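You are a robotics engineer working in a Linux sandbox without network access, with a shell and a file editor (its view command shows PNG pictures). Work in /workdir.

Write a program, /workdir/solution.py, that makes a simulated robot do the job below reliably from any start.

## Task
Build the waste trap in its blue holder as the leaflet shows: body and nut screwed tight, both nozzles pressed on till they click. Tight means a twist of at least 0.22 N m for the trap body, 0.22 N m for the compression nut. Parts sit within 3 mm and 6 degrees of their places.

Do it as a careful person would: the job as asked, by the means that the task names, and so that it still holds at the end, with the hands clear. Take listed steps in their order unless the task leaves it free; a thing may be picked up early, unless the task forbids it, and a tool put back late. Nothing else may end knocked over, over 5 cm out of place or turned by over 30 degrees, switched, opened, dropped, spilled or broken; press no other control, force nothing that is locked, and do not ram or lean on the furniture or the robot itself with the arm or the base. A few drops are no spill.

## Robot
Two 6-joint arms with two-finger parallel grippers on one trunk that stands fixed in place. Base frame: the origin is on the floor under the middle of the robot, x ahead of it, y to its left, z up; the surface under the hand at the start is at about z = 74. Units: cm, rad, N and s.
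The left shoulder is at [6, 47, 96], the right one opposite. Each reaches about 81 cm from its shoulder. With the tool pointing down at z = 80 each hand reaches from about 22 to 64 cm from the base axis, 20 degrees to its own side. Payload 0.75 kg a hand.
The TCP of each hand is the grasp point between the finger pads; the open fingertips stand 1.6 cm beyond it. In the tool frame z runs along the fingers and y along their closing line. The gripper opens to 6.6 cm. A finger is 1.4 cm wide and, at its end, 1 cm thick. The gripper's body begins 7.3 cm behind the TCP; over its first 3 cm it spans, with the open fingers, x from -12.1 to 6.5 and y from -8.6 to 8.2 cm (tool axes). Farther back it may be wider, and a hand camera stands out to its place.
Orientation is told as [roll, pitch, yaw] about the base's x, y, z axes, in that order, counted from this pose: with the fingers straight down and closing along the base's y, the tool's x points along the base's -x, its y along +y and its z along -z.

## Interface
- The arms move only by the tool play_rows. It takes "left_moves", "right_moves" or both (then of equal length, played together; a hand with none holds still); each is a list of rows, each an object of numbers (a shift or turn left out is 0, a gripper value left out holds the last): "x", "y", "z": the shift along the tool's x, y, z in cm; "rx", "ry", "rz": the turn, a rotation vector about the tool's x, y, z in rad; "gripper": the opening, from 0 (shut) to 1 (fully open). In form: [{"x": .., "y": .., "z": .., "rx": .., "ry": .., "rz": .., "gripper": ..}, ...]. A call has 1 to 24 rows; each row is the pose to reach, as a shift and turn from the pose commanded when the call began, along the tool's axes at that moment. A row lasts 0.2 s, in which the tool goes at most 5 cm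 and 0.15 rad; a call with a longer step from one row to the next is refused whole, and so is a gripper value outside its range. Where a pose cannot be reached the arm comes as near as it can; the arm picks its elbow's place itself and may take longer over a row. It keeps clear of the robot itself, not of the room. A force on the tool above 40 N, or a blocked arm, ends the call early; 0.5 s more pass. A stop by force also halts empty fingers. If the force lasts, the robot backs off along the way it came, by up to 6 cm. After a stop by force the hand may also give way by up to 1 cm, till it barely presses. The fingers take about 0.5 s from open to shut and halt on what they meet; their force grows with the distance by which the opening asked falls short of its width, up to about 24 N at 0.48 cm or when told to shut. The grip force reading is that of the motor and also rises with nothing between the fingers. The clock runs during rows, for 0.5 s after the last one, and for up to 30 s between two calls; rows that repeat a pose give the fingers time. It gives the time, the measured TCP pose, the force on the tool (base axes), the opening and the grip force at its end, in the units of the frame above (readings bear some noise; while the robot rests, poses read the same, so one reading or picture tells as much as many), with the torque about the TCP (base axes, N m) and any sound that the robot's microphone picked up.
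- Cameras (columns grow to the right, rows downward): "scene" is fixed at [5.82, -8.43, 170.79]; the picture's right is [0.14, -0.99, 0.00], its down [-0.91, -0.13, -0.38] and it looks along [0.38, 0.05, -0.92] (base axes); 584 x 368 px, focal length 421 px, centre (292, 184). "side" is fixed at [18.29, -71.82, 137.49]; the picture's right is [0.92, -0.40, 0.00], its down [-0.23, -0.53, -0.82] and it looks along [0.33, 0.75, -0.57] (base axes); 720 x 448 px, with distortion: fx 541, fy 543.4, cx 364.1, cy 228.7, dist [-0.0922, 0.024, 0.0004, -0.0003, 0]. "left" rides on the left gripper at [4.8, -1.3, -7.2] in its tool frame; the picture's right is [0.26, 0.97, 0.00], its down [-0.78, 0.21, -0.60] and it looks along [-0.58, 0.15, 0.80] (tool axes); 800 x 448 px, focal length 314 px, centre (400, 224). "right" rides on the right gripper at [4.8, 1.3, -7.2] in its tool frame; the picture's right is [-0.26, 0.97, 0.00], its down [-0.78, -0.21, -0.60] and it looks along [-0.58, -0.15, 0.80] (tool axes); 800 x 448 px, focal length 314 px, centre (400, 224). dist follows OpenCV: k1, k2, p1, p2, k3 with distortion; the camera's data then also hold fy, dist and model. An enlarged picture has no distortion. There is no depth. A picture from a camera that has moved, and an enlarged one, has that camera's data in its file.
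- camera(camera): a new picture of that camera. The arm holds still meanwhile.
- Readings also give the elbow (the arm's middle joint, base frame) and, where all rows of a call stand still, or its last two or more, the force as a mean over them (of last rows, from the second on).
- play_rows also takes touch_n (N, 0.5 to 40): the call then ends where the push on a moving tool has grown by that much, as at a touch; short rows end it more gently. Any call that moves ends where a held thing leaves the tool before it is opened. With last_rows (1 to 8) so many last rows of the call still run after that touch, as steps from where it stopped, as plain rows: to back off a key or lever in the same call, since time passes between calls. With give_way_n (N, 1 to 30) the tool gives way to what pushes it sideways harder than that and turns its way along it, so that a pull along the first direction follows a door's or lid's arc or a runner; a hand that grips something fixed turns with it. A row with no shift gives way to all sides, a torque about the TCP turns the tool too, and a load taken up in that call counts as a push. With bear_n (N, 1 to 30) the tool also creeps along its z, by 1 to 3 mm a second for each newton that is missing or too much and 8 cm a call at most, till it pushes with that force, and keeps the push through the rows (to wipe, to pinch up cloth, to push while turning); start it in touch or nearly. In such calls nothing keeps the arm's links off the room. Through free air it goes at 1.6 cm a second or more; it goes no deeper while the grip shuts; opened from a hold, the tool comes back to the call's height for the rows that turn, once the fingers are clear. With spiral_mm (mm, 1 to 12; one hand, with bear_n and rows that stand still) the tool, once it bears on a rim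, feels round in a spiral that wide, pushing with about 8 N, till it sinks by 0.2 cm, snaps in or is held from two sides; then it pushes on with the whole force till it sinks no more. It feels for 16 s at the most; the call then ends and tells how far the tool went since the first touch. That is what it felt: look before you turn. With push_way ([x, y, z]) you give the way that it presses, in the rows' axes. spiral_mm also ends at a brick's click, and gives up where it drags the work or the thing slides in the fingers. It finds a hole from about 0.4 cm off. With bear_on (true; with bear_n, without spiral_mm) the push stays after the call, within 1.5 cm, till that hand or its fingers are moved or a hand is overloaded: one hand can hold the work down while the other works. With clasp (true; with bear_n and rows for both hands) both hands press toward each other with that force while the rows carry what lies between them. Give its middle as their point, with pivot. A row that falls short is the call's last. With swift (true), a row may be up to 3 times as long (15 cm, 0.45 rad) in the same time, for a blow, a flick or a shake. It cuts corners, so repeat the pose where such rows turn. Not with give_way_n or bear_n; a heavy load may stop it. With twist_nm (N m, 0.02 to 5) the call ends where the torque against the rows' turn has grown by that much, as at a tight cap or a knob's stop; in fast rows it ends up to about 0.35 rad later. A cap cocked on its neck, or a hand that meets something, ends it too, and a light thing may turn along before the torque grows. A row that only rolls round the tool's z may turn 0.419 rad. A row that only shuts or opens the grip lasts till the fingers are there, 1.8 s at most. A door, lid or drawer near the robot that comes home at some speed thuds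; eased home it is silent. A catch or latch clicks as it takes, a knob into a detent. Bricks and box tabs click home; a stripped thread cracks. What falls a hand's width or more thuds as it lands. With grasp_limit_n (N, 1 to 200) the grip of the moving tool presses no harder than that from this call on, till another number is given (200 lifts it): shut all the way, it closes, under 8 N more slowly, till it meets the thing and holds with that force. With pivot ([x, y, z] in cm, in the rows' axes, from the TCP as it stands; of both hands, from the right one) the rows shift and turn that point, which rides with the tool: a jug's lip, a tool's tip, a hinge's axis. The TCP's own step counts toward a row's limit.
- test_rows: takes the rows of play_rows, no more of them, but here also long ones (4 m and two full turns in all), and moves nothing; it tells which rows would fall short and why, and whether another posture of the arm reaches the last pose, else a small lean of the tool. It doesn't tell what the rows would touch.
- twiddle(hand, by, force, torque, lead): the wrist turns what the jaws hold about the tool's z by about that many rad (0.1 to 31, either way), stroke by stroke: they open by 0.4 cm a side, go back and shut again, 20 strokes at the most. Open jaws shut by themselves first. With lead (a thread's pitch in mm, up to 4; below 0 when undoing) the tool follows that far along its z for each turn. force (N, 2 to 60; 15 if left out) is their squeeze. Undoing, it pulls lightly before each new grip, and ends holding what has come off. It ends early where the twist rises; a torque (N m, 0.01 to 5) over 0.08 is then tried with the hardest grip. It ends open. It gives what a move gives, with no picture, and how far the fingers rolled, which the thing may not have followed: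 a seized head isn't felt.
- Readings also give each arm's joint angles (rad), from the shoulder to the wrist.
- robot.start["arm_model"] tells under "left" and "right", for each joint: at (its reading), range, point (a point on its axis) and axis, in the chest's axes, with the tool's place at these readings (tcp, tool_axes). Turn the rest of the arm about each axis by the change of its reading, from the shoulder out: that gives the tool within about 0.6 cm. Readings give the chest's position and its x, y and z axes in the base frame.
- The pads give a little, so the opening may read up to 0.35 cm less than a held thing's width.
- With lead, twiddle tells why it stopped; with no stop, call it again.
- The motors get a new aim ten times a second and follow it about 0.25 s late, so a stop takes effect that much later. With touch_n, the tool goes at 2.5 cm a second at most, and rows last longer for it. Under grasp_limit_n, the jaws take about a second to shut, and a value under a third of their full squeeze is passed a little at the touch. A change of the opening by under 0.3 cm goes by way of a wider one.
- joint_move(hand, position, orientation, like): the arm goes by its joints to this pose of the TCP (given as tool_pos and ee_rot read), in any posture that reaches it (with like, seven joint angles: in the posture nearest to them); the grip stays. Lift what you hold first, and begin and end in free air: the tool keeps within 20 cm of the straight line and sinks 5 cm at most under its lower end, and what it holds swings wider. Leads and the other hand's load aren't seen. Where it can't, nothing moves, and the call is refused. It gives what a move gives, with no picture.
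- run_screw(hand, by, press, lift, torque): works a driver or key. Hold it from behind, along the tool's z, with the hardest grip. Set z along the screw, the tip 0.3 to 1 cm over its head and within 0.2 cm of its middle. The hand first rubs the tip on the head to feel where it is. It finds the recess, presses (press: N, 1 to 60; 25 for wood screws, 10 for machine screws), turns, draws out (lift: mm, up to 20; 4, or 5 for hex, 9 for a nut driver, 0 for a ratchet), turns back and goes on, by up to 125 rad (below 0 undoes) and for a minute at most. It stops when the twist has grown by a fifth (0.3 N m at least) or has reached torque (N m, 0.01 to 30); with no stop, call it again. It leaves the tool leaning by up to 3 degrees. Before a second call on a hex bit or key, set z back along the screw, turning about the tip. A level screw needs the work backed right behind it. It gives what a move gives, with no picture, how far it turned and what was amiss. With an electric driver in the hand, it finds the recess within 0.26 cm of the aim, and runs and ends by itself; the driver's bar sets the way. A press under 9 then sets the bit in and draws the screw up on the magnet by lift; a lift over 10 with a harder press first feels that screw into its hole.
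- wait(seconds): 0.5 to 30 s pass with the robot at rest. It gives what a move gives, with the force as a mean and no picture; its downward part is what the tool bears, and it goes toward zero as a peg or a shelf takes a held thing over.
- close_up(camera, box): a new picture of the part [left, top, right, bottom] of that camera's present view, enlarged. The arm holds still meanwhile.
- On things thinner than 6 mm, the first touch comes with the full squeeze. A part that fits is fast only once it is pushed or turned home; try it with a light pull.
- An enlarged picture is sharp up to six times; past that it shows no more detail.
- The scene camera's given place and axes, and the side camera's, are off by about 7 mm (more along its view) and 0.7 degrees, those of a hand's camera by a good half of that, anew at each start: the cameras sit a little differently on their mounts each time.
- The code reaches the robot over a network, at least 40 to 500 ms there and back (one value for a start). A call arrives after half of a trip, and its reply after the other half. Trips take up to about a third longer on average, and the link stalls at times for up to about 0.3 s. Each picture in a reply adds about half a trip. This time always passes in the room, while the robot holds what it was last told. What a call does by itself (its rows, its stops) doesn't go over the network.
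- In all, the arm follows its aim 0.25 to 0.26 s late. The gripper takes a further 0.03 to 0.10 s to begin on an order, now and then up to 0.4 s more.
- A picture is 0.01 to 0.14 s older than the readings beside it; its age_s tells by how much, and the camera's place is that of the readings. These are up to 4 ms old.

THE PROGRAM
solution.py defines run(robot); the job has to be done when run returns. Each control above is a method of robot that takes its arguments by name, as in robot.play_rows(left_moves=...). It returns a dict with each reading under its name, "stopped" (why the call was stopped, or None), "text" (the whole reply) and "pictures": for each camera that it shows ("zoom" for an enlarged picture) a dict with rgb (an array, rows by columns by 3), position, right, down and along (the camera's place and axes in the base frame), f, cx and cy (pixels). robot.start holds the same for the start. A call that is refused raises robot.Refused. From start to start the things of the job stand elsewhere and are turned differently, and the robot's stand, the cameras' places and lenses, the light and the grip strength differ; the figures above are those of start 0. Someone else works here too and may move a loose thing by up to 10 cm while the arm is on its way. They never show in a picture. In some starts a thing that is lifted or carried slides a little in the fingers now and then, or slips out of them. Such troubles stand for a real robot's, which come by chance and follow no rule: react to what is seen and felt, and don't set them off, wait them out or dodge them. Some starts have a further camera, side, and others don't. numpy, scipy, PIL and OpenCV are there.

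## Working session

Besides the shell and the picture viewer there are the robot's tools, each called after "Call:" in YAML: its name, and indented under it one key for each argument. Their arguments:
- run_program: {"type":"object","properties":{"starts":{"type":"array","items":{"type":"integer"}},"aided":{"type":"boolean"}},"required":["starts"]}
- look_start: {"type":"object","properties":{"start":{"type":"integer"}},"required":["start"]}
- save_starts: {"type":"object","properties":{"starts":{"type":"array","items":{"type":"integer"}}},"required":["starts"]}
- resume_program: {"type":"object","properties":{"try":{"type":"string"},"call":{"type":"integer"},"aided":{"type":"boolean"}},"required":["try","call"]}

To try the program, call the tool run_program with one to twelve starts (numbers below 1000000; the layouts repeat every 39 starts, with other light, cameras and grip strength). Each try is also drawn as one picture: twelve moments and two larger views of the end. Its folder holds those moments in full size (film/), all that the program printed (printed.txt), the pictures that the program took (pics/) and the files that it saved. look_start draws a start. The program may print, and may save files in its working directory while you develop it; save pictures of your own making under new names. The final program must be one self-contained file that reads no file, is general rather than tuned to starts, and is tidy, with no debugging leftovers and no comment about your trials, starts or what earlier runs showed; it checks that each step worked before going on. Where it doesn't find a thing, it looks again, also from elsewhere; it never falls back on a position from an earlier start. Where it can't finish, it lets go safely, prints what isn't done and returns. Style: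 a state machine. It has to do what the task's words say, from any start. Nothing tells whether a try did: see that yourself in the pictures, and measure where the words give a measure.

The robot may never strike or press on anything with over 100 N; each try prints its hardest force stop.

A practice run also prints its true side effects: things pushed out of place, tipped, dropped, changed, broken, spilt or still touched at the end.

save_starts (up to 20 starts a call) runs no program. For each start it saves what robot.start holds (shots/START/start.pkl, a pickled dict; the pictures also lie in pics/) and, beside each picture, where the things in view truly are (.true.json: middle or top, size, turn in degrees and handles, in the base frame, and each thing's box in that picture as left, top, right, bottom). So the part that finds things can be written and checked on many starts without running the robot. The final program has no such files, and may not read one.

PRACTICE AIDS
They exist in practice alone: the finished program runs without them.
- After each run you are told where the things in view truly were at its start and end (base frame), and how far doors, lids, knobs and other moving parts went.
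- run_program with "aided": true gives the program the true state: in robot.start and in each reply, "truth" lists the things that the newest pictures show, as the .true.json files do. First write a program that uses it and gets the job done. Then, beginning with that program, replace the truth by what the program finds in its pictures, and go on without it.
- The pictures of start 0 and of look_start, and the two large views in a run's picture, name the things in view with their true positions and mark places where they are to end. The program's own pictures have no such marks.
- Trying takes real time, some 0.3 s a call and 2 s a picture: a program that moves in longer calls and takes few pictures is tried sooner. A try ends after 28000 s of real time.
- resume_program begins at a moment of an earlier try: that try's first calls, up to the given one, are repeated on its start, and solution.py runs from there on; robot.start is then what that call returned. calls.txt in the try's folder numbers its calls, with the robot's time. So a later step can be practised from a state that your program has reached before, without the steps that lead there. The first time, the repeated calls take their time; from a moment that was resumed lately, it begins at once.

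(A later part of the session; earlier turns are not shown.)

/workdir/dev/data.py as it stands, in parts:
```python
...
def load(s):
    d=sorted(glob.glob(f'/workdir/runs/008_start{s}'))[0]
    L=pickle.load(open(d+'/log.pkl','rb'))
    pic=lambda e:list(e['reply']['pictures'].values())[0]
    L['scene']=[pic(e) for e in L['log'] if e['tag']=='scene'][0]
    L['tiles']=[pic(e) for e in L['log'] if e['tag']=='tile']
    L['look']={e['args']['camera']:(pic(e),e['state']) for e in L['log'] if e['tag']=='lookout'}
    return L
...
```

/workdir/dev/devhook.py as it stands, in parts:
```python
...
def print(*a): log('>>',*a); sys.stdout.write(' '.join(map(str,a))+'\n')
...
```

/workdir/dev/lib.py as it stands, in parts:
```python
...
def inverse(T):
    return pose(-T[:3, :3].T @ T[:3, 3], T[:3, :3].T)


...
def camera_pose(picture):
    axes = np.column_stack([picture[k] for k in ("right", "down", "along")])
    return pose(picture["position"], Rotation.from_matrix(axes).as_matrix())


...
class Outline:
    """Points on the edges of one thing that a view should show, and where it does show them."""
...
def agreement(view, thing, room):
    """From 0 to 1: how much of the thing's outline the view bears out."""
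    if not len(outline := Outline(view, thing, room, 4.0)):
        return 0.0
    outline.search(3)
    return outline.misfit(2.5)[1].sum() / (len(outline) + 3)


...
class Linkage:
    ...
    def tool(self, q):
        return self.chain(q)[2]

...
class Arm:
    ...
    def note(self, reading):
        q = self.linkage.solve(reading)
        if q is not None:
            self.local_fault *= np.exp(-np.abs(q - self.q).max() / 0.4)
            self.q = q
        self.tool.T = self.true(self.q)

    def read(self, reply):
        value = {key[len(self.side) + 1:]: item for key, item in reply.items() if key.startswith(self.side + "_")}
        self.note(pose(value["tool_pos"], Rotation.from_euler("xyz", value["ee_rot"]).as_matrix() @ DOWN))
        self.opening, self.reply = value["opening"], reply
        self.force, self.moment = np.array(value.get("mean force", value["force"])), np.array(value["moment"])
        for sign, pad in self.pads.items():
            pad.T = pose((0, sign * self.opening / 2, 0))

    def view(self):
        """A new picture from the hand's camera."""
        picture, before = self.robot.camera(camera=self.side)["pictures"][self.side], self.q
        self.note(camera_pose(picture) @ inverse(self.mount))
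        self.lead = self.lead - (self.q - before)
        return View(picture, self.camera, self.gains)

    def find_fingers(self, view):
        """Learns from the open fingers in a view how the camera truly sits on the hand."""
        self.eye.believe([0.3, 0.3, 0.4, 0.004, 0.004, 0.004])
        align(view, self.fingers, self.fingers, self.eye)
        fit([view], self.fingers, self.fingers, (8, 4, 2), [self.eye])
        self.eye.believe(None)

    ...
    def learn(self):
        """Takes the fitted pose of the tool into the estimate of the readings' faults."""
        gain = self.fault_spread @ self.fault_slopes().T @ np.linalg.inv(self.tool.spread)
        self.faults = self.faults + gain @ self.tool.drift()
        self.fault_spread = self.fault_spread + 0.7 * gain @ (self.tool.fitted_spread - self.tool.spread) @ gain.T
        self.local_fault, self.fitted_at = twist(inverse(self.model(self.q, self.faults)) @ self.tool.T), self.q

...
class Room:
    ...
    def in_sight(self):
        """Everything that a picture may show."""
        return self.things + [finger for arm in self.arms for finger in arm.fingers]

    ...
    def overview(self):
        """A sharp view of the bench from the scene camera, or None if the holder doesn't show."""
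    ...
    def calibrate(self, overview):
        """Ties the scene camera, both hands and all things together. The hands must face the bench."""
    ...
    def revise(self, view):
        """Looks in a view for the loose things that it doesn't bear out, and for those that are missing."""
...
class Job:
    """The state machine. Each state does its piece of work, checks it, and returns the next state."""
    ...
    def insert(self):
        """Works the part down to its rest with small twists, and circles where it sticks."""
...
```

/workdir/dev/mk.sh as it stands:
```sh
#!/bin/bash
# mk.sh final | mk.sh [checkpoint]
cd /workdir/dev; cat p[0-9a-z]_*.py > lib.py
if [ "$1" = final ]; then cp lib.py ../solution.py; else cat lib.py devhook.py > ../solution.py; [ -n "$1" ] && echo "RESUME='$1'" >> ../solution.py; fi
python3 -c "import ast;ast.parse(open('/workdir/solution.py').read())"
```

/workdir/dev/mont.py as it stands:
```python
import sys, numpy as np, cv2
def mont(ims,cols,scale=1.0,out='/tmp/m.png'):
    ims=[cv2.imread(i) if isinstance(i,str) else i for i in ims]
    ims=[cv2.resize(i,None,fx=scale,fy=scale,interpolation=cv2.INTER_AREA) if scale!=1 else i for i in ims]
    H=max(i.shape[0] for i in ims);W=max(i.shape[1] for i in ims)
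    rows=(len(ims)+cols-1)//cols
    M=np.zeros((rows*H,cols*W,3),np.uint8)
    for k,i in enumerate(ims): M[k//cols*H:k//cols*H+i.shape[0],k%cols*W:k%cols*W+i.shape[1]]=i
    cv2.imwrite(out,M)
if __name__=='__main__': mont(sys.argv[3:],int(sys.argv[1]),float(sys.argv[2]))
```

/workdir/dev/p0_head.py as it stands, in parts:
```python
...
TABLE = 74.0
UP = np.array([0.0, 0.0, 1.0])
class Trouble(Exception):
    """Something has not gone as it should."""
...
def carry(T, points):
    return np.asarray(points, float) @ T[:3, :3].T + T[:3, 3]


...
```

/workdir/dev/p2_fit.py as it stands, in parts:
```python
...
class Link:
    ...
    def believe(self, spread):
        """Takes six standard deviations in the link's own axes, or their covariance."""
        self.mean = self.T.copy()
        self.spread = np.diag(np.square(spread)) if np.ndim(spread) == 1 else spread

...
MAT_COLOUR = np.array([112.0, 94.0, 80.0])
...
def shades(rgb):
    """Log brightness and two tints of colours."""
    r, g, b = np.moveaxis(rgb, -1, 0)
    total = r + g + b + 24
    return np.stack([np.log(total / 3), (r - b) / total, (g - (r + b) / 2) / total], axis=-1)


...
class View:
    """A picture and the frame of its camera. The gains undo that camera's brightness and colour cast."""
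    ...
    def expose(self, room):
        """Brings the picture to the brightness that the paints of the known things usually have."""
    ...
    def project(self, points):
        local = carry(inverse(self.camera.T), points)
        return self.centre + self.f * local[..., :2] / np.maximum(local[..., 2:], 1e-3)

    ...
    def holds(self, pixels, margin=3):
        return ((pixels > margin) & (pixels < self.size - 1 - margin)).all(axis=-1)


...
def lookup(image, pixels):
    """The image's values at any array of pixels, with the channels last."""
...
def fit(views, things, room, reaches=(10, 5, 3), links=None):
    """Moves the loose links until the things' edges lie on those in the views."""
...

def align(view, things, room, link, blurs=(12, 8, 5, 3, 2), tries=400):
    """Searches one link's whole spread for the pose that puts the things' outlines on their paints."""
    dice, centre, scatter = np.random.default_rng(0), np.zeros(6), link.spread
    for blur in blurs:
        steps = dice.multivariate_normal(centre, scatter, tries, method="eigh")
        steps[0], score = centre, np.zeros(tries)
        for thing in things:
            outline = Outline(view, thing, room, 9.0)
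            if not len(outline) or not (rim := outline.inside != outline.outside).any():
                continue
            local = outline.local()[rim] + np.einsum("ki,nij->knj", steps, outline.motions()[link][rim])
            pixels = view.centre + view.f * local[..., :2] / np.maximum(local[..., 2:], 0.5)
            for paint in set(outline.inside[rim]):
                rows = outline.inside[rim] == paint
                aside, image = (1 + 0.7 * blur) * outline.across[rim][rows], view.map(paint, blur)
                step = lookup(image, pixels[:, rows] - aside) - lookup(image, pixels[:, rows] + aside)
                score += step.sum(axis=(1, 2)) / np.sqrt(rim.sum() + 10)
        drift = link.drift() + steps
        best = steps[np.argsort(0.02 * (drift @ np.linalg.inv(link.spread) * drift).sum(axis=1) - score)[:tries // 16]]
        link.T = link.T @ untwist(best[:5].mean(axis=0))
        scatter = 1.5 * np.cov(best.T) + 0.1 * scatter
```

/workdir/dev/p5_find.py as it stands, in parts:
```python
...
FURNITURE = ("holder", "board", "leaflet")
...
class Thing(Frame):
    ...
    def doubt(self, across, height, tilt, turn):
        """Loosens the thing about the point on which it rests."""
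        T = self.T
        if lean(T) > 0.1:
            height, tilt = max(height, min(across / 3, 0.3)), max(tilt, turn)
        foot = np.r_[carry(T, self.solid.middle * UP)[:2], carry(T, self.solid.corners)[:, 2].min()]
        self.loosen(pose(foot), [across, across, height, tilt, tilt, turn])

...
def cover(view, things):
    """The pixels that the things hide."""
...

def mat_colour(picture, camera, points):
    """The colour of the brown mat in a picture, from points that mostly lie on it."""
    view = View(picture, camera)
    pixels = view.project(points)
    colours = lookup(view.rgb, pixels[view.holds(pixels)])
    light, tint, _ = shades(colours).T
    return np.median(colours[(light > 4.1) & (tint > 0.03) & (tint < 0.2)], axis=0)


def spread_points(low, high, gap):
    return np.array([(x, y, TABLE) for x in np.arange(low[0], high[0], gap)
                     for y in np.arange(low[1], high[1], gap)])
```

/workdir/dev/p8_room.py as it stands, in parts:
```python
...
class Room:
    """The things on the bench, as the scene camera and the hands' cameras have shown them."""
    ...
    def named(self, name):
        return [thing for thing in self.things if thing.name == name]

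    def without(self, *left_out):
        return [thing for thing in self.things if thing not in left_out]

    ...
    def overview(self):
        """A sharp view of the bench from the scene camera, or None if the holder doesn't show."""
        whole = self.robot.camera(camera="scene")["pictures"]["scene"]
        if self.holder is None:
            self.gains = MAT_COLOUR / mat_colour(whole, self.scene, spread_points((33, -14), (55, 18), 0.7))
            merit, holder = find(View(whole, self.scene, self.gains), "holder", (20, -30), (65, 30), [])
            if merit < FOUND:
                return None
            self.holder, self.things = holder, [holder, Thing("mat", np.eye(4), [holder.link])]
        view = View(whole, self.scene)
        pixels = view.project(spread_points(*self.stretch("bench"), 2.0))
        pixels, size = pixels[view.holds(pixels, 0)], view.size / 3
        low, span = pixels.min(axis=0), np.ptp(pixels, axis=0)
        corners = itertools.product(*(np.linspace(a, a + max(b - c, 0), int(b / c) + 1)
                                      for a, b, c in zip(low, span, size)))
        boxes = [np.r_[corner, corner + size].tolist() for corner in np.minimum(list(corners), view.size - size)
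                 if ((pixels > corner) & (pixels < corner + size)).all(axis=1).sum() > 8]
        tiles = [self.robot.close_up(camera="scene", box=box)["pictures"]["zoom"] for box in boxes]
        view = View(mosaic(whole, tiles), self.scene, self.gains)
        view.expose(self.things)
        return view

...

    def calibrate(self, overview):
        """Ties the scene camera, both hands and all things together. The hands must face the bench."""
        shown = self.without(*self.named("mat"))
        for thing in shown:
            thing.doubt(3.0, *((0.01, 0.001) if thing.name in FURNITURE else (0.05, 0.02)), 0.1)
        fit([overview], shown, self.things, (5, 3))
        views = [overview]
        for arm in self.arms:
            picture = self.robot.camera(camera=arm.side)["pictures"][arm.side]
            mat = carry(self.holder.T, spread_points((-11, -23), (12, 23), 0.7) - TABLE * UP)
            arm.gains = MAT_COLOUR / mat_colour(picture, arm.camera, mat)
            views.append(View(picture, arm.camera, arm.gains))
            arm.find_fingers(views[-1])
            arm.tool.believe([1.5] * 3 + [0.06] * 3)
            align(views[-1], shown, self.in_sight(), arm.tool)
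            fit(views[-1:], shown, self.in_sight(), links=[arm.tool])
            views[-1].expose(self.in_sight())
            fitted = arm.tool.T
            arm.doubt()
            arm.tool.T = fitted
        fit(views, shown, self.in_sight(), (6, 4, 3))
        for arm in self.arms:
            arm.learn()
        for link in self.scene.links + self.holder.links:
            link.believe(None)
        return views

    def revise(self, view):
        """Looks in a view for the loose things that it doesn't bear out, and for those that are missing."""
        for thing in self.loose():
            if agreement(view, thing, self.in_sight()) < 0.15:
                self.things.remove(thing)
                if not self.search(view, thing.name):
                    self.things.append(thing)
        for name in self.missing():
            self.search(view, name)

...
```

```bash
cd /workdir; head -24 runs/022_start13/log.txt | cut -c1-200; echo ......; awk '/^choose.*cone/{p=1} p' runs/022_start18/log.txt | grep -v '^  \. \(look\|pin\|truth\)' | cut -c1-170 | head -150
```

```text
survey [0] t=0 bottom
choose [13] t=27 bottom
  . look 16 l [-0.97 -1.14 -0.41] [ 2.2 -1.2 -0.6] bottom[-0.11 -0.11  0.  ] [ 0.1 -0.1 -0. ]
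  plan left score -0.02 pitch 11 detour False from [44.5  37.57 76.78] lean 1 to [36.02 10.88 75.2 ] cpu 3.1
fetch [16] t=43 bottom
  . look 18 l [-0.09  0.72 -0.06] [-0.8 -0.9 -0.6] bottom[-0.4   0.04  0.01] [-0.1 -1.   0. ]
  ? pin bottom 0.01
  search bottom: None
choose [18] t=51 bottom
search [18] t=51 bottom
  search bottom: [44.49 37.72 76.81] lean 0
choose [26] t=59 bottom
  . look 28 l [0.01 0.1  0.03] [-0.2  0.2  0.7] bottom[-0.23  0.09 -0.  ] [-0.1 -0.1 -0. ]
  plan left score -0.01 pitch 11 detour False from [44.26 37.62 76.8 ] lean 0 to [36.02 10.88 75.2 ] cpu 2.7
fetch [28] t=68 bottom
  . look 30 l [0.05 0.43 0.03] [-0.5 -0.2  0. ] bottom[-0.71 -0.15  0.01] [-0.2 -1.9 -0. ]
  ? pin bottom 0.02
  search bottom: None
choose [30] t=75 bottom
search [30] t=75 bottom
  search bottom: [44.49 37.72 76.8 ] lean 0
choose [38] t=84 bottom
  . look 40 l [-0.04  0.03  0.01] [-0.2  0.2  0.3] bottom[-0.19  0.02 -0.  ] [-0.  -0.1 -0. ]
  plan left score -0.01 pitch 11 detour False from [44.34 37.6  76.8 ] lean 0 to [36.02 10.88 75.2 ] cpu 2.6
......
choose [182] t=434 cone
  plan left score -0.50 pitch 6 detour False from [29.89 -7.73 74.45] lean 0 to [36.18  6.22 87.27] cpu 2.2
fetch [182] t=434 cone
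  . grip 4.17 of 4.29 [ 0.    0.03 -0.09]
hover [194] t=464 cone
  . after [0.01 0.01 8.64] lean 0.2 yaw 15 F [ 0.  0. -1.] op 4.17
insert [204] t=487 cone
  . touch [0.11 0.14 7.74] lean 0.6 yaw 15 F [-2.  3.  7.] op 4.17
  . touch [0.23 0.18 7.7 ] lean 0.8 yaw 15 F [ 1. -1. 10.] op 4.17
  . after [0.23 0.18 7.7 ] lean 0.8 yaw 15 F [ 1. -1. 10.] op 4.17
release [206] t=493 cone
check [210] t=499 cone
  seated cone [0.07 0.07 7.45] lean 0.4 yaw 15 (seat 7.35)
choose [211] t=499 nut
  plan right score -0.60 pitch 29 detour False from [28.52  4.05 76.28] lean 0 to [36.24  6.2  87.17] cpu 1.9
fetch [211] t=499 nut
  ? pin nut 0.15 -> 0.23 moved [-0.99  0.24 -0.22] lean 0->7
choose [215] t=515 nut
  plan left score -0.56 pitch 29 detour False from [27.63  3.87 76.06] lean 7 to [36.26  6.21 87.17] cpu 1.9
fetch [215] t=515 nut
  ? pin nut 0.28 -> 0.47 moved [ 0.93 -0.07 -0.95] lean 5->0
choose [220] t=535 nut
  plan right score -0.90 pitch 40 detour False from [28.51  3.7  75.06] lean 0 to [36.25  6.22 87.17] cpu 1.5
fetch [220] t=535 nut
  . grip 0.0 of 5.28 [-1.61  0.5   5.16]
>> Setback: the fingers haven't got the nut as they should
recover [233] t=566 nut
search [236] t=573 nut
choose [243] t=581 nut
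  plan right score -0.90 pitch 40 detour False from [28.53  3.68 75.07] lean 1 to [36.26  6.22 87.18] cpu 2.0
fetch [243] t=581 nut
  . grip 0.0 of 5.28 [-1.56  0.07  4.89]
>> Setback: the fingers haven't got the nut as they should
recover [254] t=604 nut
search [257] t=610 nut
choose [264] t=618 nut
  plan right score -0.90 pitch 40 detour False from [28.5   3.68 75.08] lean 1 to [36.27  6.23 87.19] cpu 2.1
fetch [264] t=618 nut
  . grip 0.0 of 5.28 [-1.4   0.29  4.87]
>> Setback: the fingers haven't got the nut as they should
recover [275] t=641 nut
search [278] t=647 nut
choose [285] t=655 nut
  plan right score -0.90 pitch 40 detour False from [28.49  3.67 75.09] lean 1 to [36.28  6.22 87.2 ] cpu 2.0
fetch [285] t=655 nut
  . grip 5.2 of 5.28 [0.12 0.09 0.15]
  ? pin nut 0.28
hover [298] t=686 nut
  . after [-0.03 -0.03  9.05] lean 0.4 yaw 60 F [1. 2. 0.] op 5.2
insert [305] t=704 nut
  . touch [-0.03  0.09  7.71] lean 0.2 yaw 60 F [ 4. 11. -2.] op 5.2
  . touch [-0.22  0.23  7.32] lean 0.3 yaw 60 F [ 4. 11.  2.] op 5.2
  . after [-0.22  0.23  7.32] lean 0.3 yaw 60 F [ 4. 11.  2.] op 5.2
release [307] t=710 nut
check [311] t=716 nut
  seated nut [0.   0.01 7.29] lean 0.6 yaw 61 (seat 6.35)
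screw [312] t=716 nut
  . grip 5.19 of 5.28 [-0.06 -0.19 -0.29]
  . wind 4.50 got 4.50 M 0.05 [ 0.26 -0.22  6.9 ] lean 0.6 yaw 163 F [ 4. -5. 10.] op 5.19
  . wind 0.90 got 0.90 M 0.05 [ 0.07 -0.22  6.87] lean 0.5 yaw 112 F [-2.  2.  7.] op 5.19
  . grip 5.18 of 5.28 [ 0.01  0.01 -0.34]
  . wind 4.50 got 4.49 M 0.08 [ 0.24 -0.17  6.61] lean 0.3 yaw -148 F [ 3. -4.  8.] op 5.18
  . wind 0.91 got 0.90 M 0.03 [ 0.2  -0.24  6.56] lean 0.1 yaw 160 F [-5.  5.  5.] op 5.18
  . grip 5.14 of 5.28 [-0.06  0.16 -0.17]
  . wind 4.50 got 4.49 M 0.05 [ 0.17 -0.15  6.41] lean 0.9 yaw -98 F [-4.  4.  7.] op 5.14
   ! [348] stopped in row 16 (left hand): the torque grew by the amount asked | 
  . wind 0.80 got 0.50 M 0.02 [ 0.2  -0.11  6.39] lean 1.0 yaw -126 F [ 3. -4.  2.] op 5.14
  tighten True by 0.091 M 0.40 [ 0.19 -0.13  6.4 ] lean 1.0 yaw -132 F [-2.  1. -0.] op 5.14
release [356] t=822 nut
check [360] t=828 nut
  seated nut [0.04 0.01 6.47] lean 0.3 yaw -133 (seat 6.35)
choose [361] t=828 pipe
  plan right score -0.35 pitch 20 detour False from [45.62 -3.59 79.72] lean 0 to [36.2   6.24 82.21] cpu 0.8
fetch [361] t=828 pipe
  . grip 4.05 of 4.2 [0.03 0.01 0.2 ]
hover [375] t=864 pipe
  . after [-0.05  0.02  8.88] lean 0.2 yaw 90 F [10. 17.  4.] op 4.05
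insert [381] t=880 pipe
  . touch [-0.05  0.06  8.02] lean 0.3 yaw 90 F [11. 18.  2.] op 4.05
  . touch [-0.11  0.2   7.42] lean 0.4 yaw 90 F [10. 20.  3.] op 4.05
  . touch [-0.08  0.15  6.83] lean 0.3 yaw 90 F [ 6.  9. -1.] op 4.05
  . touch [-0.2   0.13  6.11] lean 0.6 yaw 90 F [ 8. 14. -1.] op 4.05
  . touch [-0.02  0.09  5.34] lean 0.1 yaw 90 F [ -8. -12.  -2.] op 4.05
  . touch [-0.08  0.13  4.6 ] lean 0.4 yaw 90 F [12. 22.  3.] op 4.05
  . touch [-0.2   0.16  4.02] lean 0.6 yaw 90 F [ 0. -0.  4.] op 4.05
  . touch [-0.47  0.39  4.04] lean 1.3 yaw 89 F [ 3.  7. 10.] op 4.06
  . touch [-0.34  0.42  4.02] lean 1.4 yaw 89 F [0. 2. 4.] op 4.06
  . touch [-0.38  0.41  4.03] lean 1.3 yaw 89 F [ 7. 14. 10.] op 4.06
  . touch [-0.37  0.39  4.  ] lean 1.8 yaw 89 F [ 7. 11.  9.] op 4.06
  . touch [-0.58  0.49  4.02] lean 1.7 yaw 90 F [ -6. -10.   7.] op 4.06
  . after [-0.18  0.14  4.06] lean 0.9 yaw 91 F [ -6. -10.   7.] op 4.06
release [394] t=918 pipe
check [398] t=926 pipe
  seated pipe [0.01 0.04 4.06] lean 0.5 yaw 91 (seat 2.5)
choose [399] t=926 valve
  plan left score -1.25 pitch 29 detour False from [ 34.24 -15.57  75.4 ] lean 0 to [36.17 11.09 91.78] cpu 5.0
fetch [399] t=926 valve
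  . grip 1.05 of 1.2 [-0.1  -0.04 -0.11]
hover [410] t=958 valve
  . after [ 0.04 -0.03 10.25] lean 0.1 yaw 15 F [ 3. -4.  0.] op 1.05
insert [419] t=980 valve
  . touch [0.06 0.07 8.78] lean 0.4 yaw 15 F [-5.  6. -2.] op 1.05
  . touch [-0.02  0.06  8.  ] lean 0.1 yaw 15 F [-5.  7. -1.] op 1.05
  . after [-0.02  0.06  8.  ] lean 0.1 yaw 15 F [-5.  7. -1.] op 1.05
release [421] t=986 valve
check [425] t=992 valve
  seated valve [ 0.   -0.01  7.91] lean 0.1 yaw 17 (seat 8.0)
choose [426] t=992 valve
  plan right score -0.84 pitch 11 detour False from [ 46.27 -18.41  75.4 ] lean 0 to [36.51  1.43 91.75] cpu 1.4
fetch [426] t=992 valve
  . grip 1.06 of 1.2 [0.01 0.1  0.01]
hover [435] t=1015 valve
  . after [-0.17  0.03  9.98] lean 0.6 yaw 30 F [ 1. -1. -4.] op 1.06
insert [444] t=1035 valve
  . touch [0.02 0.08 8.97] lean 0.3 yaw 30 F [ 2.  4. -0.] op 1.06
  . touch [-0.06  0.13  8.1 ] lean 0.2 yaw 30 F [-10. -15.  -3.] op 1.06
  . after [-0.06  0.13  8.1 ] lean 0.2 yaw 30 F [-10. -15.  -3.] op 1.06
release [446] t=1042 valve
check [450] t=1047 valve
  seated valve [-0.03  0.02  7.97] lean 0.2 yaw 28 (seat 8.0)
choose [451] t=1047 nozzle
  plan left score -0.45 pitch 11 detour False from [45.49  7.2  76.2 ] lean 0 to [36.08 11.05 92.28] cpu 2.2
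fetch [451] t=1047 nozzle
  . grip 1.82 of 2.08 [-0.03 -0.09 -0.08]
hover [462] t=1076 nozzle
  . after [ 0.04 -0.04 11.5 ] lean 0.1 yaw -75 F [-0.  1. -1.] op 1.82
insert [469] t=1096 nozzle
  . touch [-0.04 -0.01 10.39] lean 0.2 yaw -75 F [-3.  3. -6.] op 1.82
  . touch [-0.01  0.04  9.52] lean 0.2 yaw -75 F [-1. -0. -5.] op 1.82
  . touch [ 0.09 -0.06  9.11] lean 0.2 yaw -75 F [-4.  7. -6.] op 1.82
  . touch [ 0.02 -0.16  8.92] lean 0.4 yaw -75 F [-4.  6. -6.] op 1.82
   ! [474]  | heard: snap
  . touch [ 0.05 -0.01  8.72] lean 0.3 yaw -75 F [-6.  7. -4.] op 1.82
  . touch [ 0.13 -0.07  8.43] lean 0.6 yaw -75 F [-2.  1. -1.] op 1.82
  . after [ 0.13 -0.07  8.43] lean 0.6 yaw -75 F [-2.  1. -1.] op 1.82
press [475] t=1116 nozzle
  . touch [ 0.11 -0.06  8.43] lean 0.5 yaw -75 F [-10.  12.   4.] op 1.82
  . touch [ 0.17 -0.1   8.38] lean 0.8 yaw -75 F [-2.  3. 16.] op 1.82
  . touch [ 0.13 -0.17  8.38] lean 1.3 yaw -75 F [-4.  7. 20.] op 1.82
  . touch [ 0.1  -0.28  8.35] lean 1.7 yaw -75 F [ 0.  1. 30.] op 1.82
  . touch [ 0.13 -0.32  8.32] lean 2.2 yaw -76 F [-4.  8. 31.] op 1.82
  . after [ 0.13 -0.32  8.32] lean 2.2 yaw -76 F [-4.  8. 31.] op 1.82
release [480] t=1128 nozzle
check [484] t=1134 nozzle
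  seated nozzle [-0.02 -0.05  8.54] lean 0.8 yaw -77 (seat 8.5)
choose [485] t=1134 nozzle
  plan right score -0.10 pitch 11 detour False from [ 37.54 -10.24  76.2 ] lean 0 to [36.35  1.43 92.26] cpu 1.4
fetch [485] t=1134 nozzle
  . grip 1.87 of 2.08 [ 0.06  0.   -0.01]
hover [496] t=1161 nozzle
```

View /workdir/runs/022_start18/film.png

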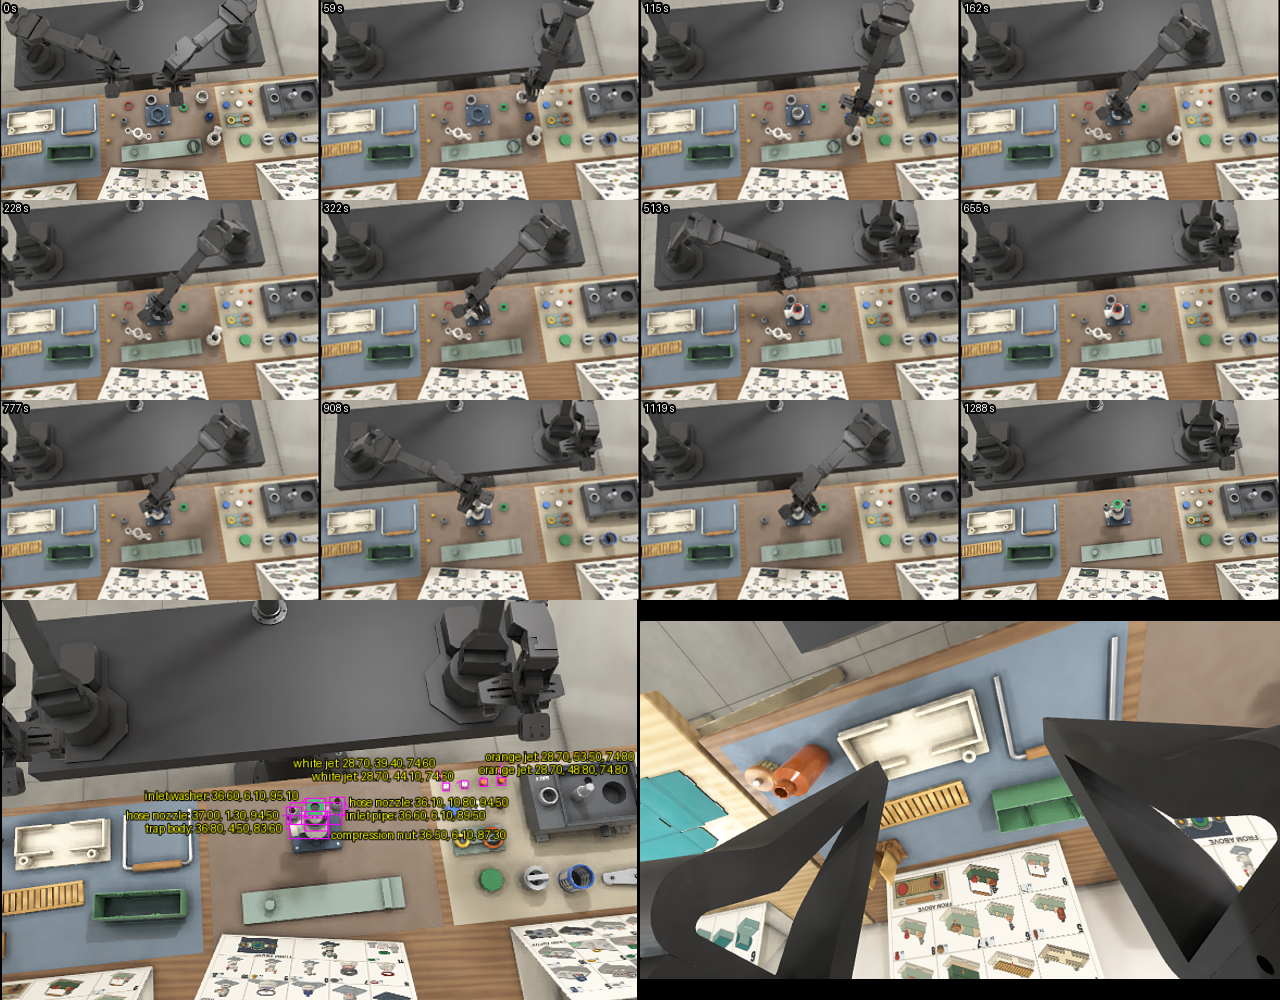

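```bash
cd /workdir
awk '/^hover \[496/{p=1} p' runs/022_start18/log.txt | grep -v '^  \. \(look\|pin\)' | cut -c1-150 | grep -v 'F \[.*\(20\|30\|31\)\.\]' | tail -28; awk '/^insert.*body/{p=1} /^choose.*cone/{p=0} p' runs/022_start18/log.txt | grep 'seated\|wind\|tighten\|truth' | cut -c1-170; python3 dev/mont.py 2 0.8 runs/022_start13/v_016.jpg runs/022_start13/v_018.jpg
```

```text
press [508] t=1197 nozzle
  . touch [-0.22 -0.42  8.34] lean 0.3 yaw 14 F [-3. -5.  5.] op 1.87
  . touch [-0.11 -0.58  8.34] lean 1.1 yaw 14 F [ 7.  7. 13.] op 1.87
  . touch [-0.05 -0.65  8.34] lean 1.5 yaw 15 F [ -7. -14.  10.] op 1.87
  . touch [-0.05 -0.74  8.35] lean 2.2 yaw 15 F [ 1. -4. 16.] op 1.87
  . touch [-0.08 -0.77  8.33] lean 2.6 yaw 15 F [ -8. -16.  15.] op 1.87
  . after [-0.08 -0.77  8.33] lean 2.6 yaw 15 F [ -8. -16.  15.] op 1.87
release [513] t=1209 nozzle
check [517] t=1216 nozzle
  ? pin nozzle 0.13 -> 0.40 moved [0.44 0.12 0.19] lean 1->1
  seated nozzle [ 0.06 -0.52  8.63] lean 1.3 yaw 16 (seat 8.5)
  . truth bottom [ 0.3 -0.1] 75.2 t0 y-150; catcher [ 0.4 -0.1] 77.3 t0 y175; seal [ 0.3 -0.1] 79.2 t0 y-123; cone [ 0.4 -0.1] 87.1 t0 y-16; pipe [ 0.
choose [518] t=1216 washer
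  plan left score -0.67 pitch 6 detour False from [33.69 19.2  74.6 ] lean 0 to [36.26  6.31 94.87] cpu 2.2
fetch [518] t=1216 washer
  . grip 3.84 of 3.98 [ 0.05 -0.01  0.01]
hover [529] t=1248 washer
  . after [ 0.    0.05 11.96] lean 0.4 yaw 75 F [-2.  4. -3.] op 3.84
insert [537] t=1273 washer
  . touch [-0.   -0.13 11.17] lean 0.2 yaw 75 F [-8. 10. -1.] op 3.84
  . after [-0.   -0.13 11.17] lean 0.2 yaw 75 F [-8. 10. -1.] op 3.84
release [538] t=1276 washer
check [542] t=1282 washer
  seated washer [-0.03  0.   10.75] lean 0.1 yaw 74 (seat 10.77)
  . truth bottom [ 0.3 -0.1] 75.2 t0 y-150; catcher [ 0.4 -0.1] 77.3 t0 y175; seal [ 0.3 -0.1] 79.2 t0 y-123; cone [ 0.4 -0.1] 87.1 t0 y-16; pipe [ 0.
choose [543] t=1282 
finish [543] t=1282 
>> The trap is built.
  seated body [0.01 0.01 5.27] lean 0.3 yaw 105 (seat 4.5)
  . truth bottom [ 0.3 -0.2] 75.2 t0 y-151; catcher [ 0.2 -0.2] 77.3 t0 y176; seal [ 0.3 -0.1] 79.2 t0 y-122; body [-0.1  1.3] 80.5 t0 y105;
  . wind 4.50 got 4.49 M 0.09 [-0.15  0.54  4.97] lean 1.5 yaw -152 F [ 2. -2. 12.] op 4.3
  . wind 0.91 got 0.91 M 0.11 [0.08 0.3  4.9 ] lean 0.8 yaw 156 F [-6.  8.  9.] op 4.3
  . wind 4.50 got 4.49 M 0.11 [-0.2   0.46  4.77] lean 1.0 yaw -100 F [ 0. -2. 12.] op 4.28
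  . wind 0.91 got 0.90 M 0.09 [0.02 0.38 4.71] lean 0.4 yaw -152 F [-4.  4.  9.] op 4.28
  . wind 4.50 got 4.49 M 0.08 [-0.21  0.33  4.68] lean 1.2 yaw -50 F [ 1. -2. 10.] op 4.34
  . wind 0.91 got 0.91 M 0.06 [-0.08  0.32  4.65] lean 1.0 yaw -102 F [ 1. -1. 11.] op 4.34
  . wind 2.71 got 2.69 M 0.04 [-0.15  0.02  4.57] lean 0.9 yaw 103 F [ 2. -3.  7.] op 4.35
  . wind 0.80 got 0.80 M 0.03 [-0.23  0.16  4.52] lean 0.9 yaw 57 F [ 3. -5.  9.] op 4.35
  . wind 0.80 got 0.80 M 0.08 [-0.2   0.28  4.47] lean 0.9 yaw 11 F [ 0. -2.  8.] op 4.35
  . wind 0.80 got 0.78 M 0.32 [-0.13  0.28  4.43] lean 0.8 yaw -33 F [-9. 10.  4.] op 4.35
  tighten True by 0.027 M 0.40 [-0.14  0.28  4.43] lean 0.7 yaw -35 F [-6.  6.  7.] op 4.35
  seated body [ 0.01 -0.01  4.47] lean 0.6 yaw -81 (seat 4.5)
  . truth bottom [ 0.3 -0.2] 75.2 t0 y-152; catcher [ 0.3 -0.2] 77.3 t0 y172; seal [ 0.3 -0.2] 79.2 t0 y-124; body [ 0.5 -1.7] 79.7 t0 y-81;
```

View /tmp/m.png

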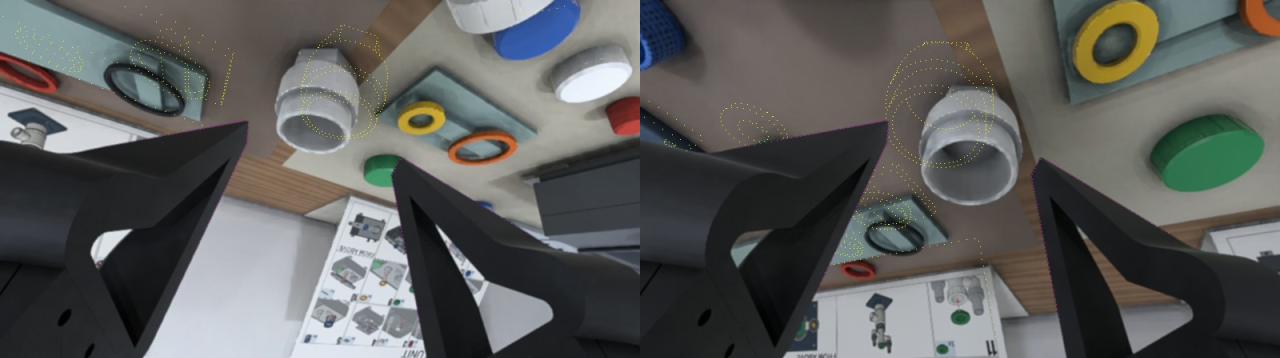

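```bash
cd /workdir; grep -n snap runs/022_start18/log.txt; cat > dev/replay.py <<'E'
import sys,json,glob,pickle,time; sys.path.insert(0,'/workdir/dev')
from lib import *
np.set_printoptions(precision=2,suppress=True,linewidth=200)
def picture(g):
    p=json.load(open(g[:-3]+'json')); p['rgb']=cv2.imread(g)[:,:,::-1].copy(); return p
class Fake:
    def __init__(s,d):
        s.files=[f for f in sorted(glob.glob(f'/workdir/runs/{d}/pics/*.png')) if not f.rsplit('/',1)[1].startswith('000')]
        n=int(d.split('start')[1]); s.start=pickle.load(open(f'/workdir/shots/{n}/start.pkl','rb'))
    def next(s):
        f=s.files.pop(0); return {'pictures':{f.rsplit('_',1)[1][:-4]:picture(f)}}
    def camera(s,camera): return s.next()
    def close_up(s,**k): return s.next()
def draw(view,room,spacing=5.0):
    im=np.clip(view.rgb[:,:,::-1],0,255).astype(np.uint8).copy()
    for t in room:
        for p in Outline(view,t,room,spacing).pixels:
            q=p.round().astype(int); im[q[1],q[0]]=(0,255,255) if hasattr(t,'name') else (255,0,255)
    return im
def surveyed(d):
    r=Fake(d); job=Job(r); room=job.room; v=room.overview(); room.revise(v)
    for arm,f in zip(job.arms,r.files): arm.note(camera_pose(picture(f))@inverse(arm.mount))
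    return job,v
if __name__=='__main__':
    ims=[]
    for d in sys.argv[1:]:
        job,v=surveyed(d); room=job.room; views=room.calibrate(v)
        for arm,v in zip(job.arms,views[1:]):
            print(d,arm.side,arm.gains,arm.faults,[round(float(agreement(v,t,room.in_sight())),2) for t in room.things]); ims.append(draw(v,room.in_sight()))
    cv2.imwrite('/tmp/m.png',np.vstack([np.hstack(ims[i:i+2]) for i in range(0,len(ims),2)]))
E
python3 dev/replay.py 022_start13
```

```text
365:   ! [474]  | heard: snap
403:   ! [508]  | heard: snap
022_start13 left [0.85 0.79 0.79] [-0.   -0.    0.    0.01  0.01  0.06 -0.1   0.   -0.01  0.   -0.   -0.01 -0.   -0.   -0.01] [0.04, 0.0, 0.01, 0.04, 0.03, 0.01, 0.02, 0.07, 0.07, 0.0, 0.46, 0.03, 0.06, 0.13, 0.0, 0.0]
022_start13 right [0.91 0.87 0.82] [-0.   -0.   -0.   -0.02  0.03 -0.01  0.01  0.02  0.17 -0.    0.   -0.06  0.    0.   -0.  ] [0.48, 0.0, 0.31, 0.78, 0.59, 0.46, 0.36, 0.58, 0.4, 0.44, 0.47, 0.46, 0.46, 0.46, 0.58, 0.54]
```

View /tmp/m.png

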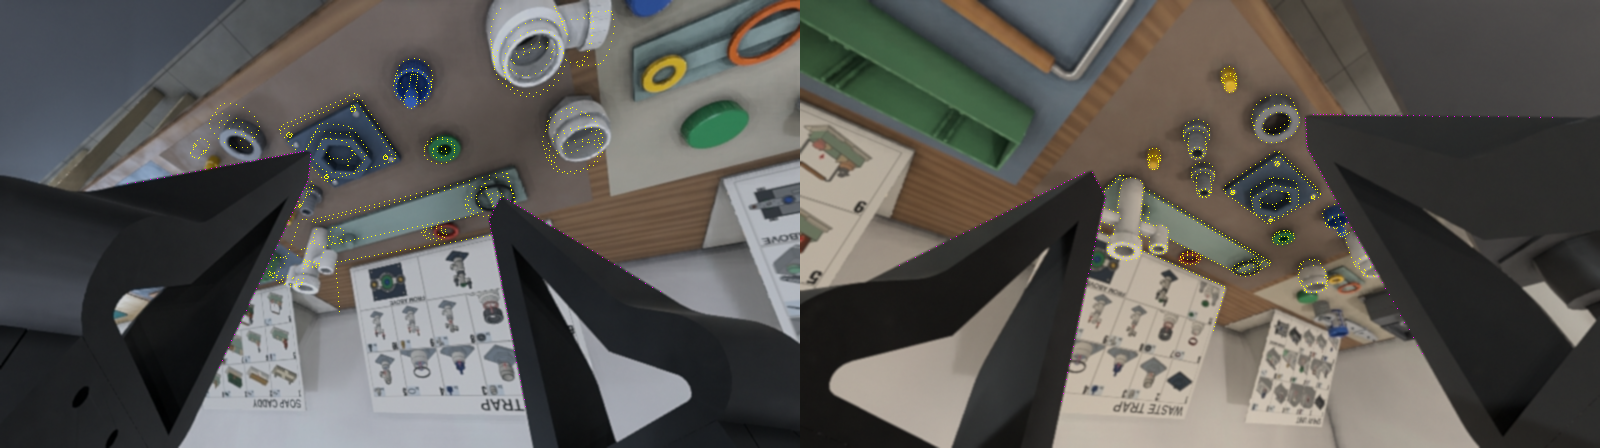

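```bash
cd /workdir/dev; python3 - <<'E'
s=open('p5_find.py').read()
a=s.index('def mat_colour('); b=s.index('def spread_points(')
s=s[:a]+'''def mat_gains(picture, camera, points, hiders=()):
    """The gains that give the brown mat its usual colour in a picture, from points that mostly lie on it."""
    view = View(picture, camera)
    pixels = view.project(points)
    hidden = cv2.dilate(cover(view, hiders), np.ones((15, 15), np.uint8))
    colours = lookup(view.rgb, pixels[view.holds(pixels) & (lookup(hidden, pixels)[:, 0] == 0)])
    shade = shades(colours) / [0.15, 0.015, 0.01]
    alike = (((shade[:, None] - shade) ** 2).sum(axis=2) < 1) & (colours.mean(axis=1) > 55)
    return MAT_COLOUR / colours[alike[alike.sum(axis=1).argmax()]].mean(axis=0)


'''+s[b:]
open('p5_find.py','w').write(s)
s=open('p2_fit.py').read()
s=s.replace("def align(view, things, room, link, blurs=(12, 8, 5, 3, 2), tries=400):","def align(view, things, room, link, seed=0, blurs=(12, 8, 5, 3, 2), tries=400):").replace("np.random.default_rng(0)","np.random.default_rng(seed)")
open('p2_fit.py','w').write(s)
s=open('p8_room.py').read()
s=s.replace("self.gains = MAT_COLOUR / mat_colour(whole, self.scene, spread_points((33, -14), (55, 18), 0.7))","self.gains = mat_gains(whole, self.scene, spread_points((33, -14), (55, 18), 0.7))")
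a=s.index('    def calibrate(self'); b=s.index('    def revise(self')
s=s[:a]+'''    def register(self, arm, view, shown):
        """Searches for the hand's pose in a view, again and again till the things bear one out. Gives its merit."""
        room, best = self.in_sight(), (-1.0, None)
        for seed in range(6):
            arm.doubt()
            spread = arm.tool.spread
            arm.tool.spread = spread * (1 + seed) ** 1.5
            align(view, shown, room, arm.tool, seed)
            fit([view], shown, room, links=[arm.tool])
            merit = np.mean(sorted(agreement(view, thing, room) for thing in shown)[-4:])
            best = max(best, (merit, arm.tool.T), key=lambda result: result[0])
            if merit > 0.3:
                break
        arm.tool.T, arm.tool.spread = best[1], spread
        return best[0]

    def calibrate(self, overview):
        """Ties the scene camera, both hands and all things together. The hands must face the bench."""
        shown = self.without(*self.named("mat"))
        for thing in shown:
            thing.doubt(3.0, *((0.01, 0.001) if thing.name in FURNITURE else (0.05, 0.02)), 0.1)
        fit([overview], shown, self.things, (5, 3))
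        views = [overview]
        for arm in self.arms:
            picture = self.robot.camera(camera=arm.side)["pictures"][arm.side]
            mat = carry(self.holder.T, spread_points((-11, -23), (20, 23), 0.8) - TABLE * UP)
            arm.gains = mat_gains(picture, arm.camera, mat, shown + arm.fingers)
            views.append(View(picture, arm.camera, arm.gains))
            arm.find_fingers(views[-1])
            if self.register(arm, views[-1], shown) < 0.25:
                raise Trouble(f"the {arm.side} hand's picture doesn't match the bench")
            views[-1].expose(self.in_sight())
        fit(views, shown, self.in_sight(), (6, 4, 3))
        for arm in self.arms:
            arm.learn()
        for link in self.scene.links + self.holder.links:
            link.believe(None)
        return views

'''+s[b:]
open('p8_room.py','w').write(s)
s=open('replay.py').read()
s=s.replace("if __name__=='__main__':","""_reg=Room.register
def reg(self,arm,view,shown):
    t=time.time(); m=_reg(self,arm,view,shown); print(f'  register {m:.2f} {time.time()-t:.1f}s',end=' '); return m
Room.register=reg
if __name__=='__main__':""").replace("print(d,arm.side,arm.gains,arm.faults,[round(float(agreement(v,t,room.in_sight())),2) for t in room.things])","print(d,arm.side,arm.gains,arm.faults[3:6],np.array([agreement(v,t,room.in_sight()) for t in room.things]).round(1))")
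open('replay.py','w').write(s)
E
bash mk.sh; cd ..; python3 dev/replay.py 022_start13 022_start18 019_start3 019_start4 019_start19 014_start2 014_start9
```

```text
  register 0.61 1.9s   register 0.63 2.0s 022_start13 left [0.97 0.83 0.73] [ 0.01  0.02 -0.01] [0.5 0.  0.4 0.7 0.6 0.6 0.4 0.6 0.5 0.  0.5 0.5 0.5 0.5 0.5 0.3]
022_start13 right [0.87 0.83 0.79] [-0.02  0.03 -0.02] [0.5 0.  0.3 0.8 0.6 0.5 0.4 0.6 0.4 0.4 0.5 0.5 0.5 0.5 0.6 0.5]
  register 0.58 1.5s   register 0.60 1.9s 022_start18 left [0.83 0.82 0.81] [-0.04  0.01 -0.03] [0.5 0.  0.4 0.5 0.6 0.6 0.5 0.1 0.5 0.  0.5 0.6 0.  0.6 0.5 0. ]
022_start18 right [0.81 0.76 0.73] [-0.    0.01  0.03] [0.5 0.  0.3 0.7 0.6 0.4 0.  0.1 0.5 0.4 0.4 0.5 0.6 0.4 0.5 0.6]
  register 0.63 1.4s   register 0.63 2.2s 019_start3 left [0.82 0.82 0.81] [-0.03  0.01 -0.11] [0.5 0.  0.4 0.7 0.6 0.6 0.4 0.  0.6 0.5 0.5 0.6 0.5 0.6 0.6 0.6]
019_start3 right [1.05 1.01 1.  ] [-0.    0.02 -0.06] [0.5 0.  0.5 0.7 0.5 0.5 0.5 0.7 0.5 0.5 0.  0.6 0.5 0.5 0.7 0.6]
  register 0.55 1.7s   register 0.57 1.6s 019_start4 left [0.81 0.81 0.83] [-0.02  0.02  0.01] [0.5 0.  0.4 0.5 0.5 0.5 0.5 0.5 0.4 0.  0.  0.5 0.6 0.5 0.  0.1]
019_start4 right [0.8  0.79 0.82] [ 0.05  0.01 -0.02] [0.5 0.  0.4 0.7 0.4 0.4 0.  0.5 0.2 0.5 0.5 0.5 0.5 0.4 0.6 0.6]
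  register 0.56 1.5s   register 0.63 1.5s 019_start19 left [0.92 0.98 1.11] [-0.01  0.01 -0.01] [0.5 0.  0.4 0.6 0.5 0.6 0.4 0.  0.5 0.  0.5 0.5 0.  0.3 0.3 0.5]
019_start19 right [1.07 1.1  1.21] [ 0.02 -0.02  0.09] [0.5 0.  0.5 0.7 0.6 0.4 0.5 0.6 0.5 0.5 0.4 0.5 0.6 0.4 0.5 0. ]Traceback (most recent call last):
  File "/workdir/dev/replay.py", line 31, in <module>
    job,v=surveyed(d); room=job.room; views=room.calibrate(v)
          ~~~~~~~~^^^
  File "/workdir/dev/replay.py", line 21, in surveyed
    r=Fake(d); job=Job(r); room=job.room; v=room.overview(); room.revise(v)
                                            ~~~~~~~~~~~~~^^
  File "/workdir/dev/lib.py", line 1117, in overview
    whole = self.robot.camera(camera="scene")["pictures"]["scene"]
            ~~~~~~~~~~~~~~~~~^^^^^^^^^^^^^^^^
  File "/workdir/dev/replay.py", line 12, in camera
    def camera(s,camera): return s.next()
                                 ~~~~~~^^
  File "/workdir/dev/replay.py", line 11, in next
    f=s.files.pop(0); return {'pictures':{f.rsplit('_',1)[1][:-4]:picture(f)}}
IndexError: pop from empty list
```

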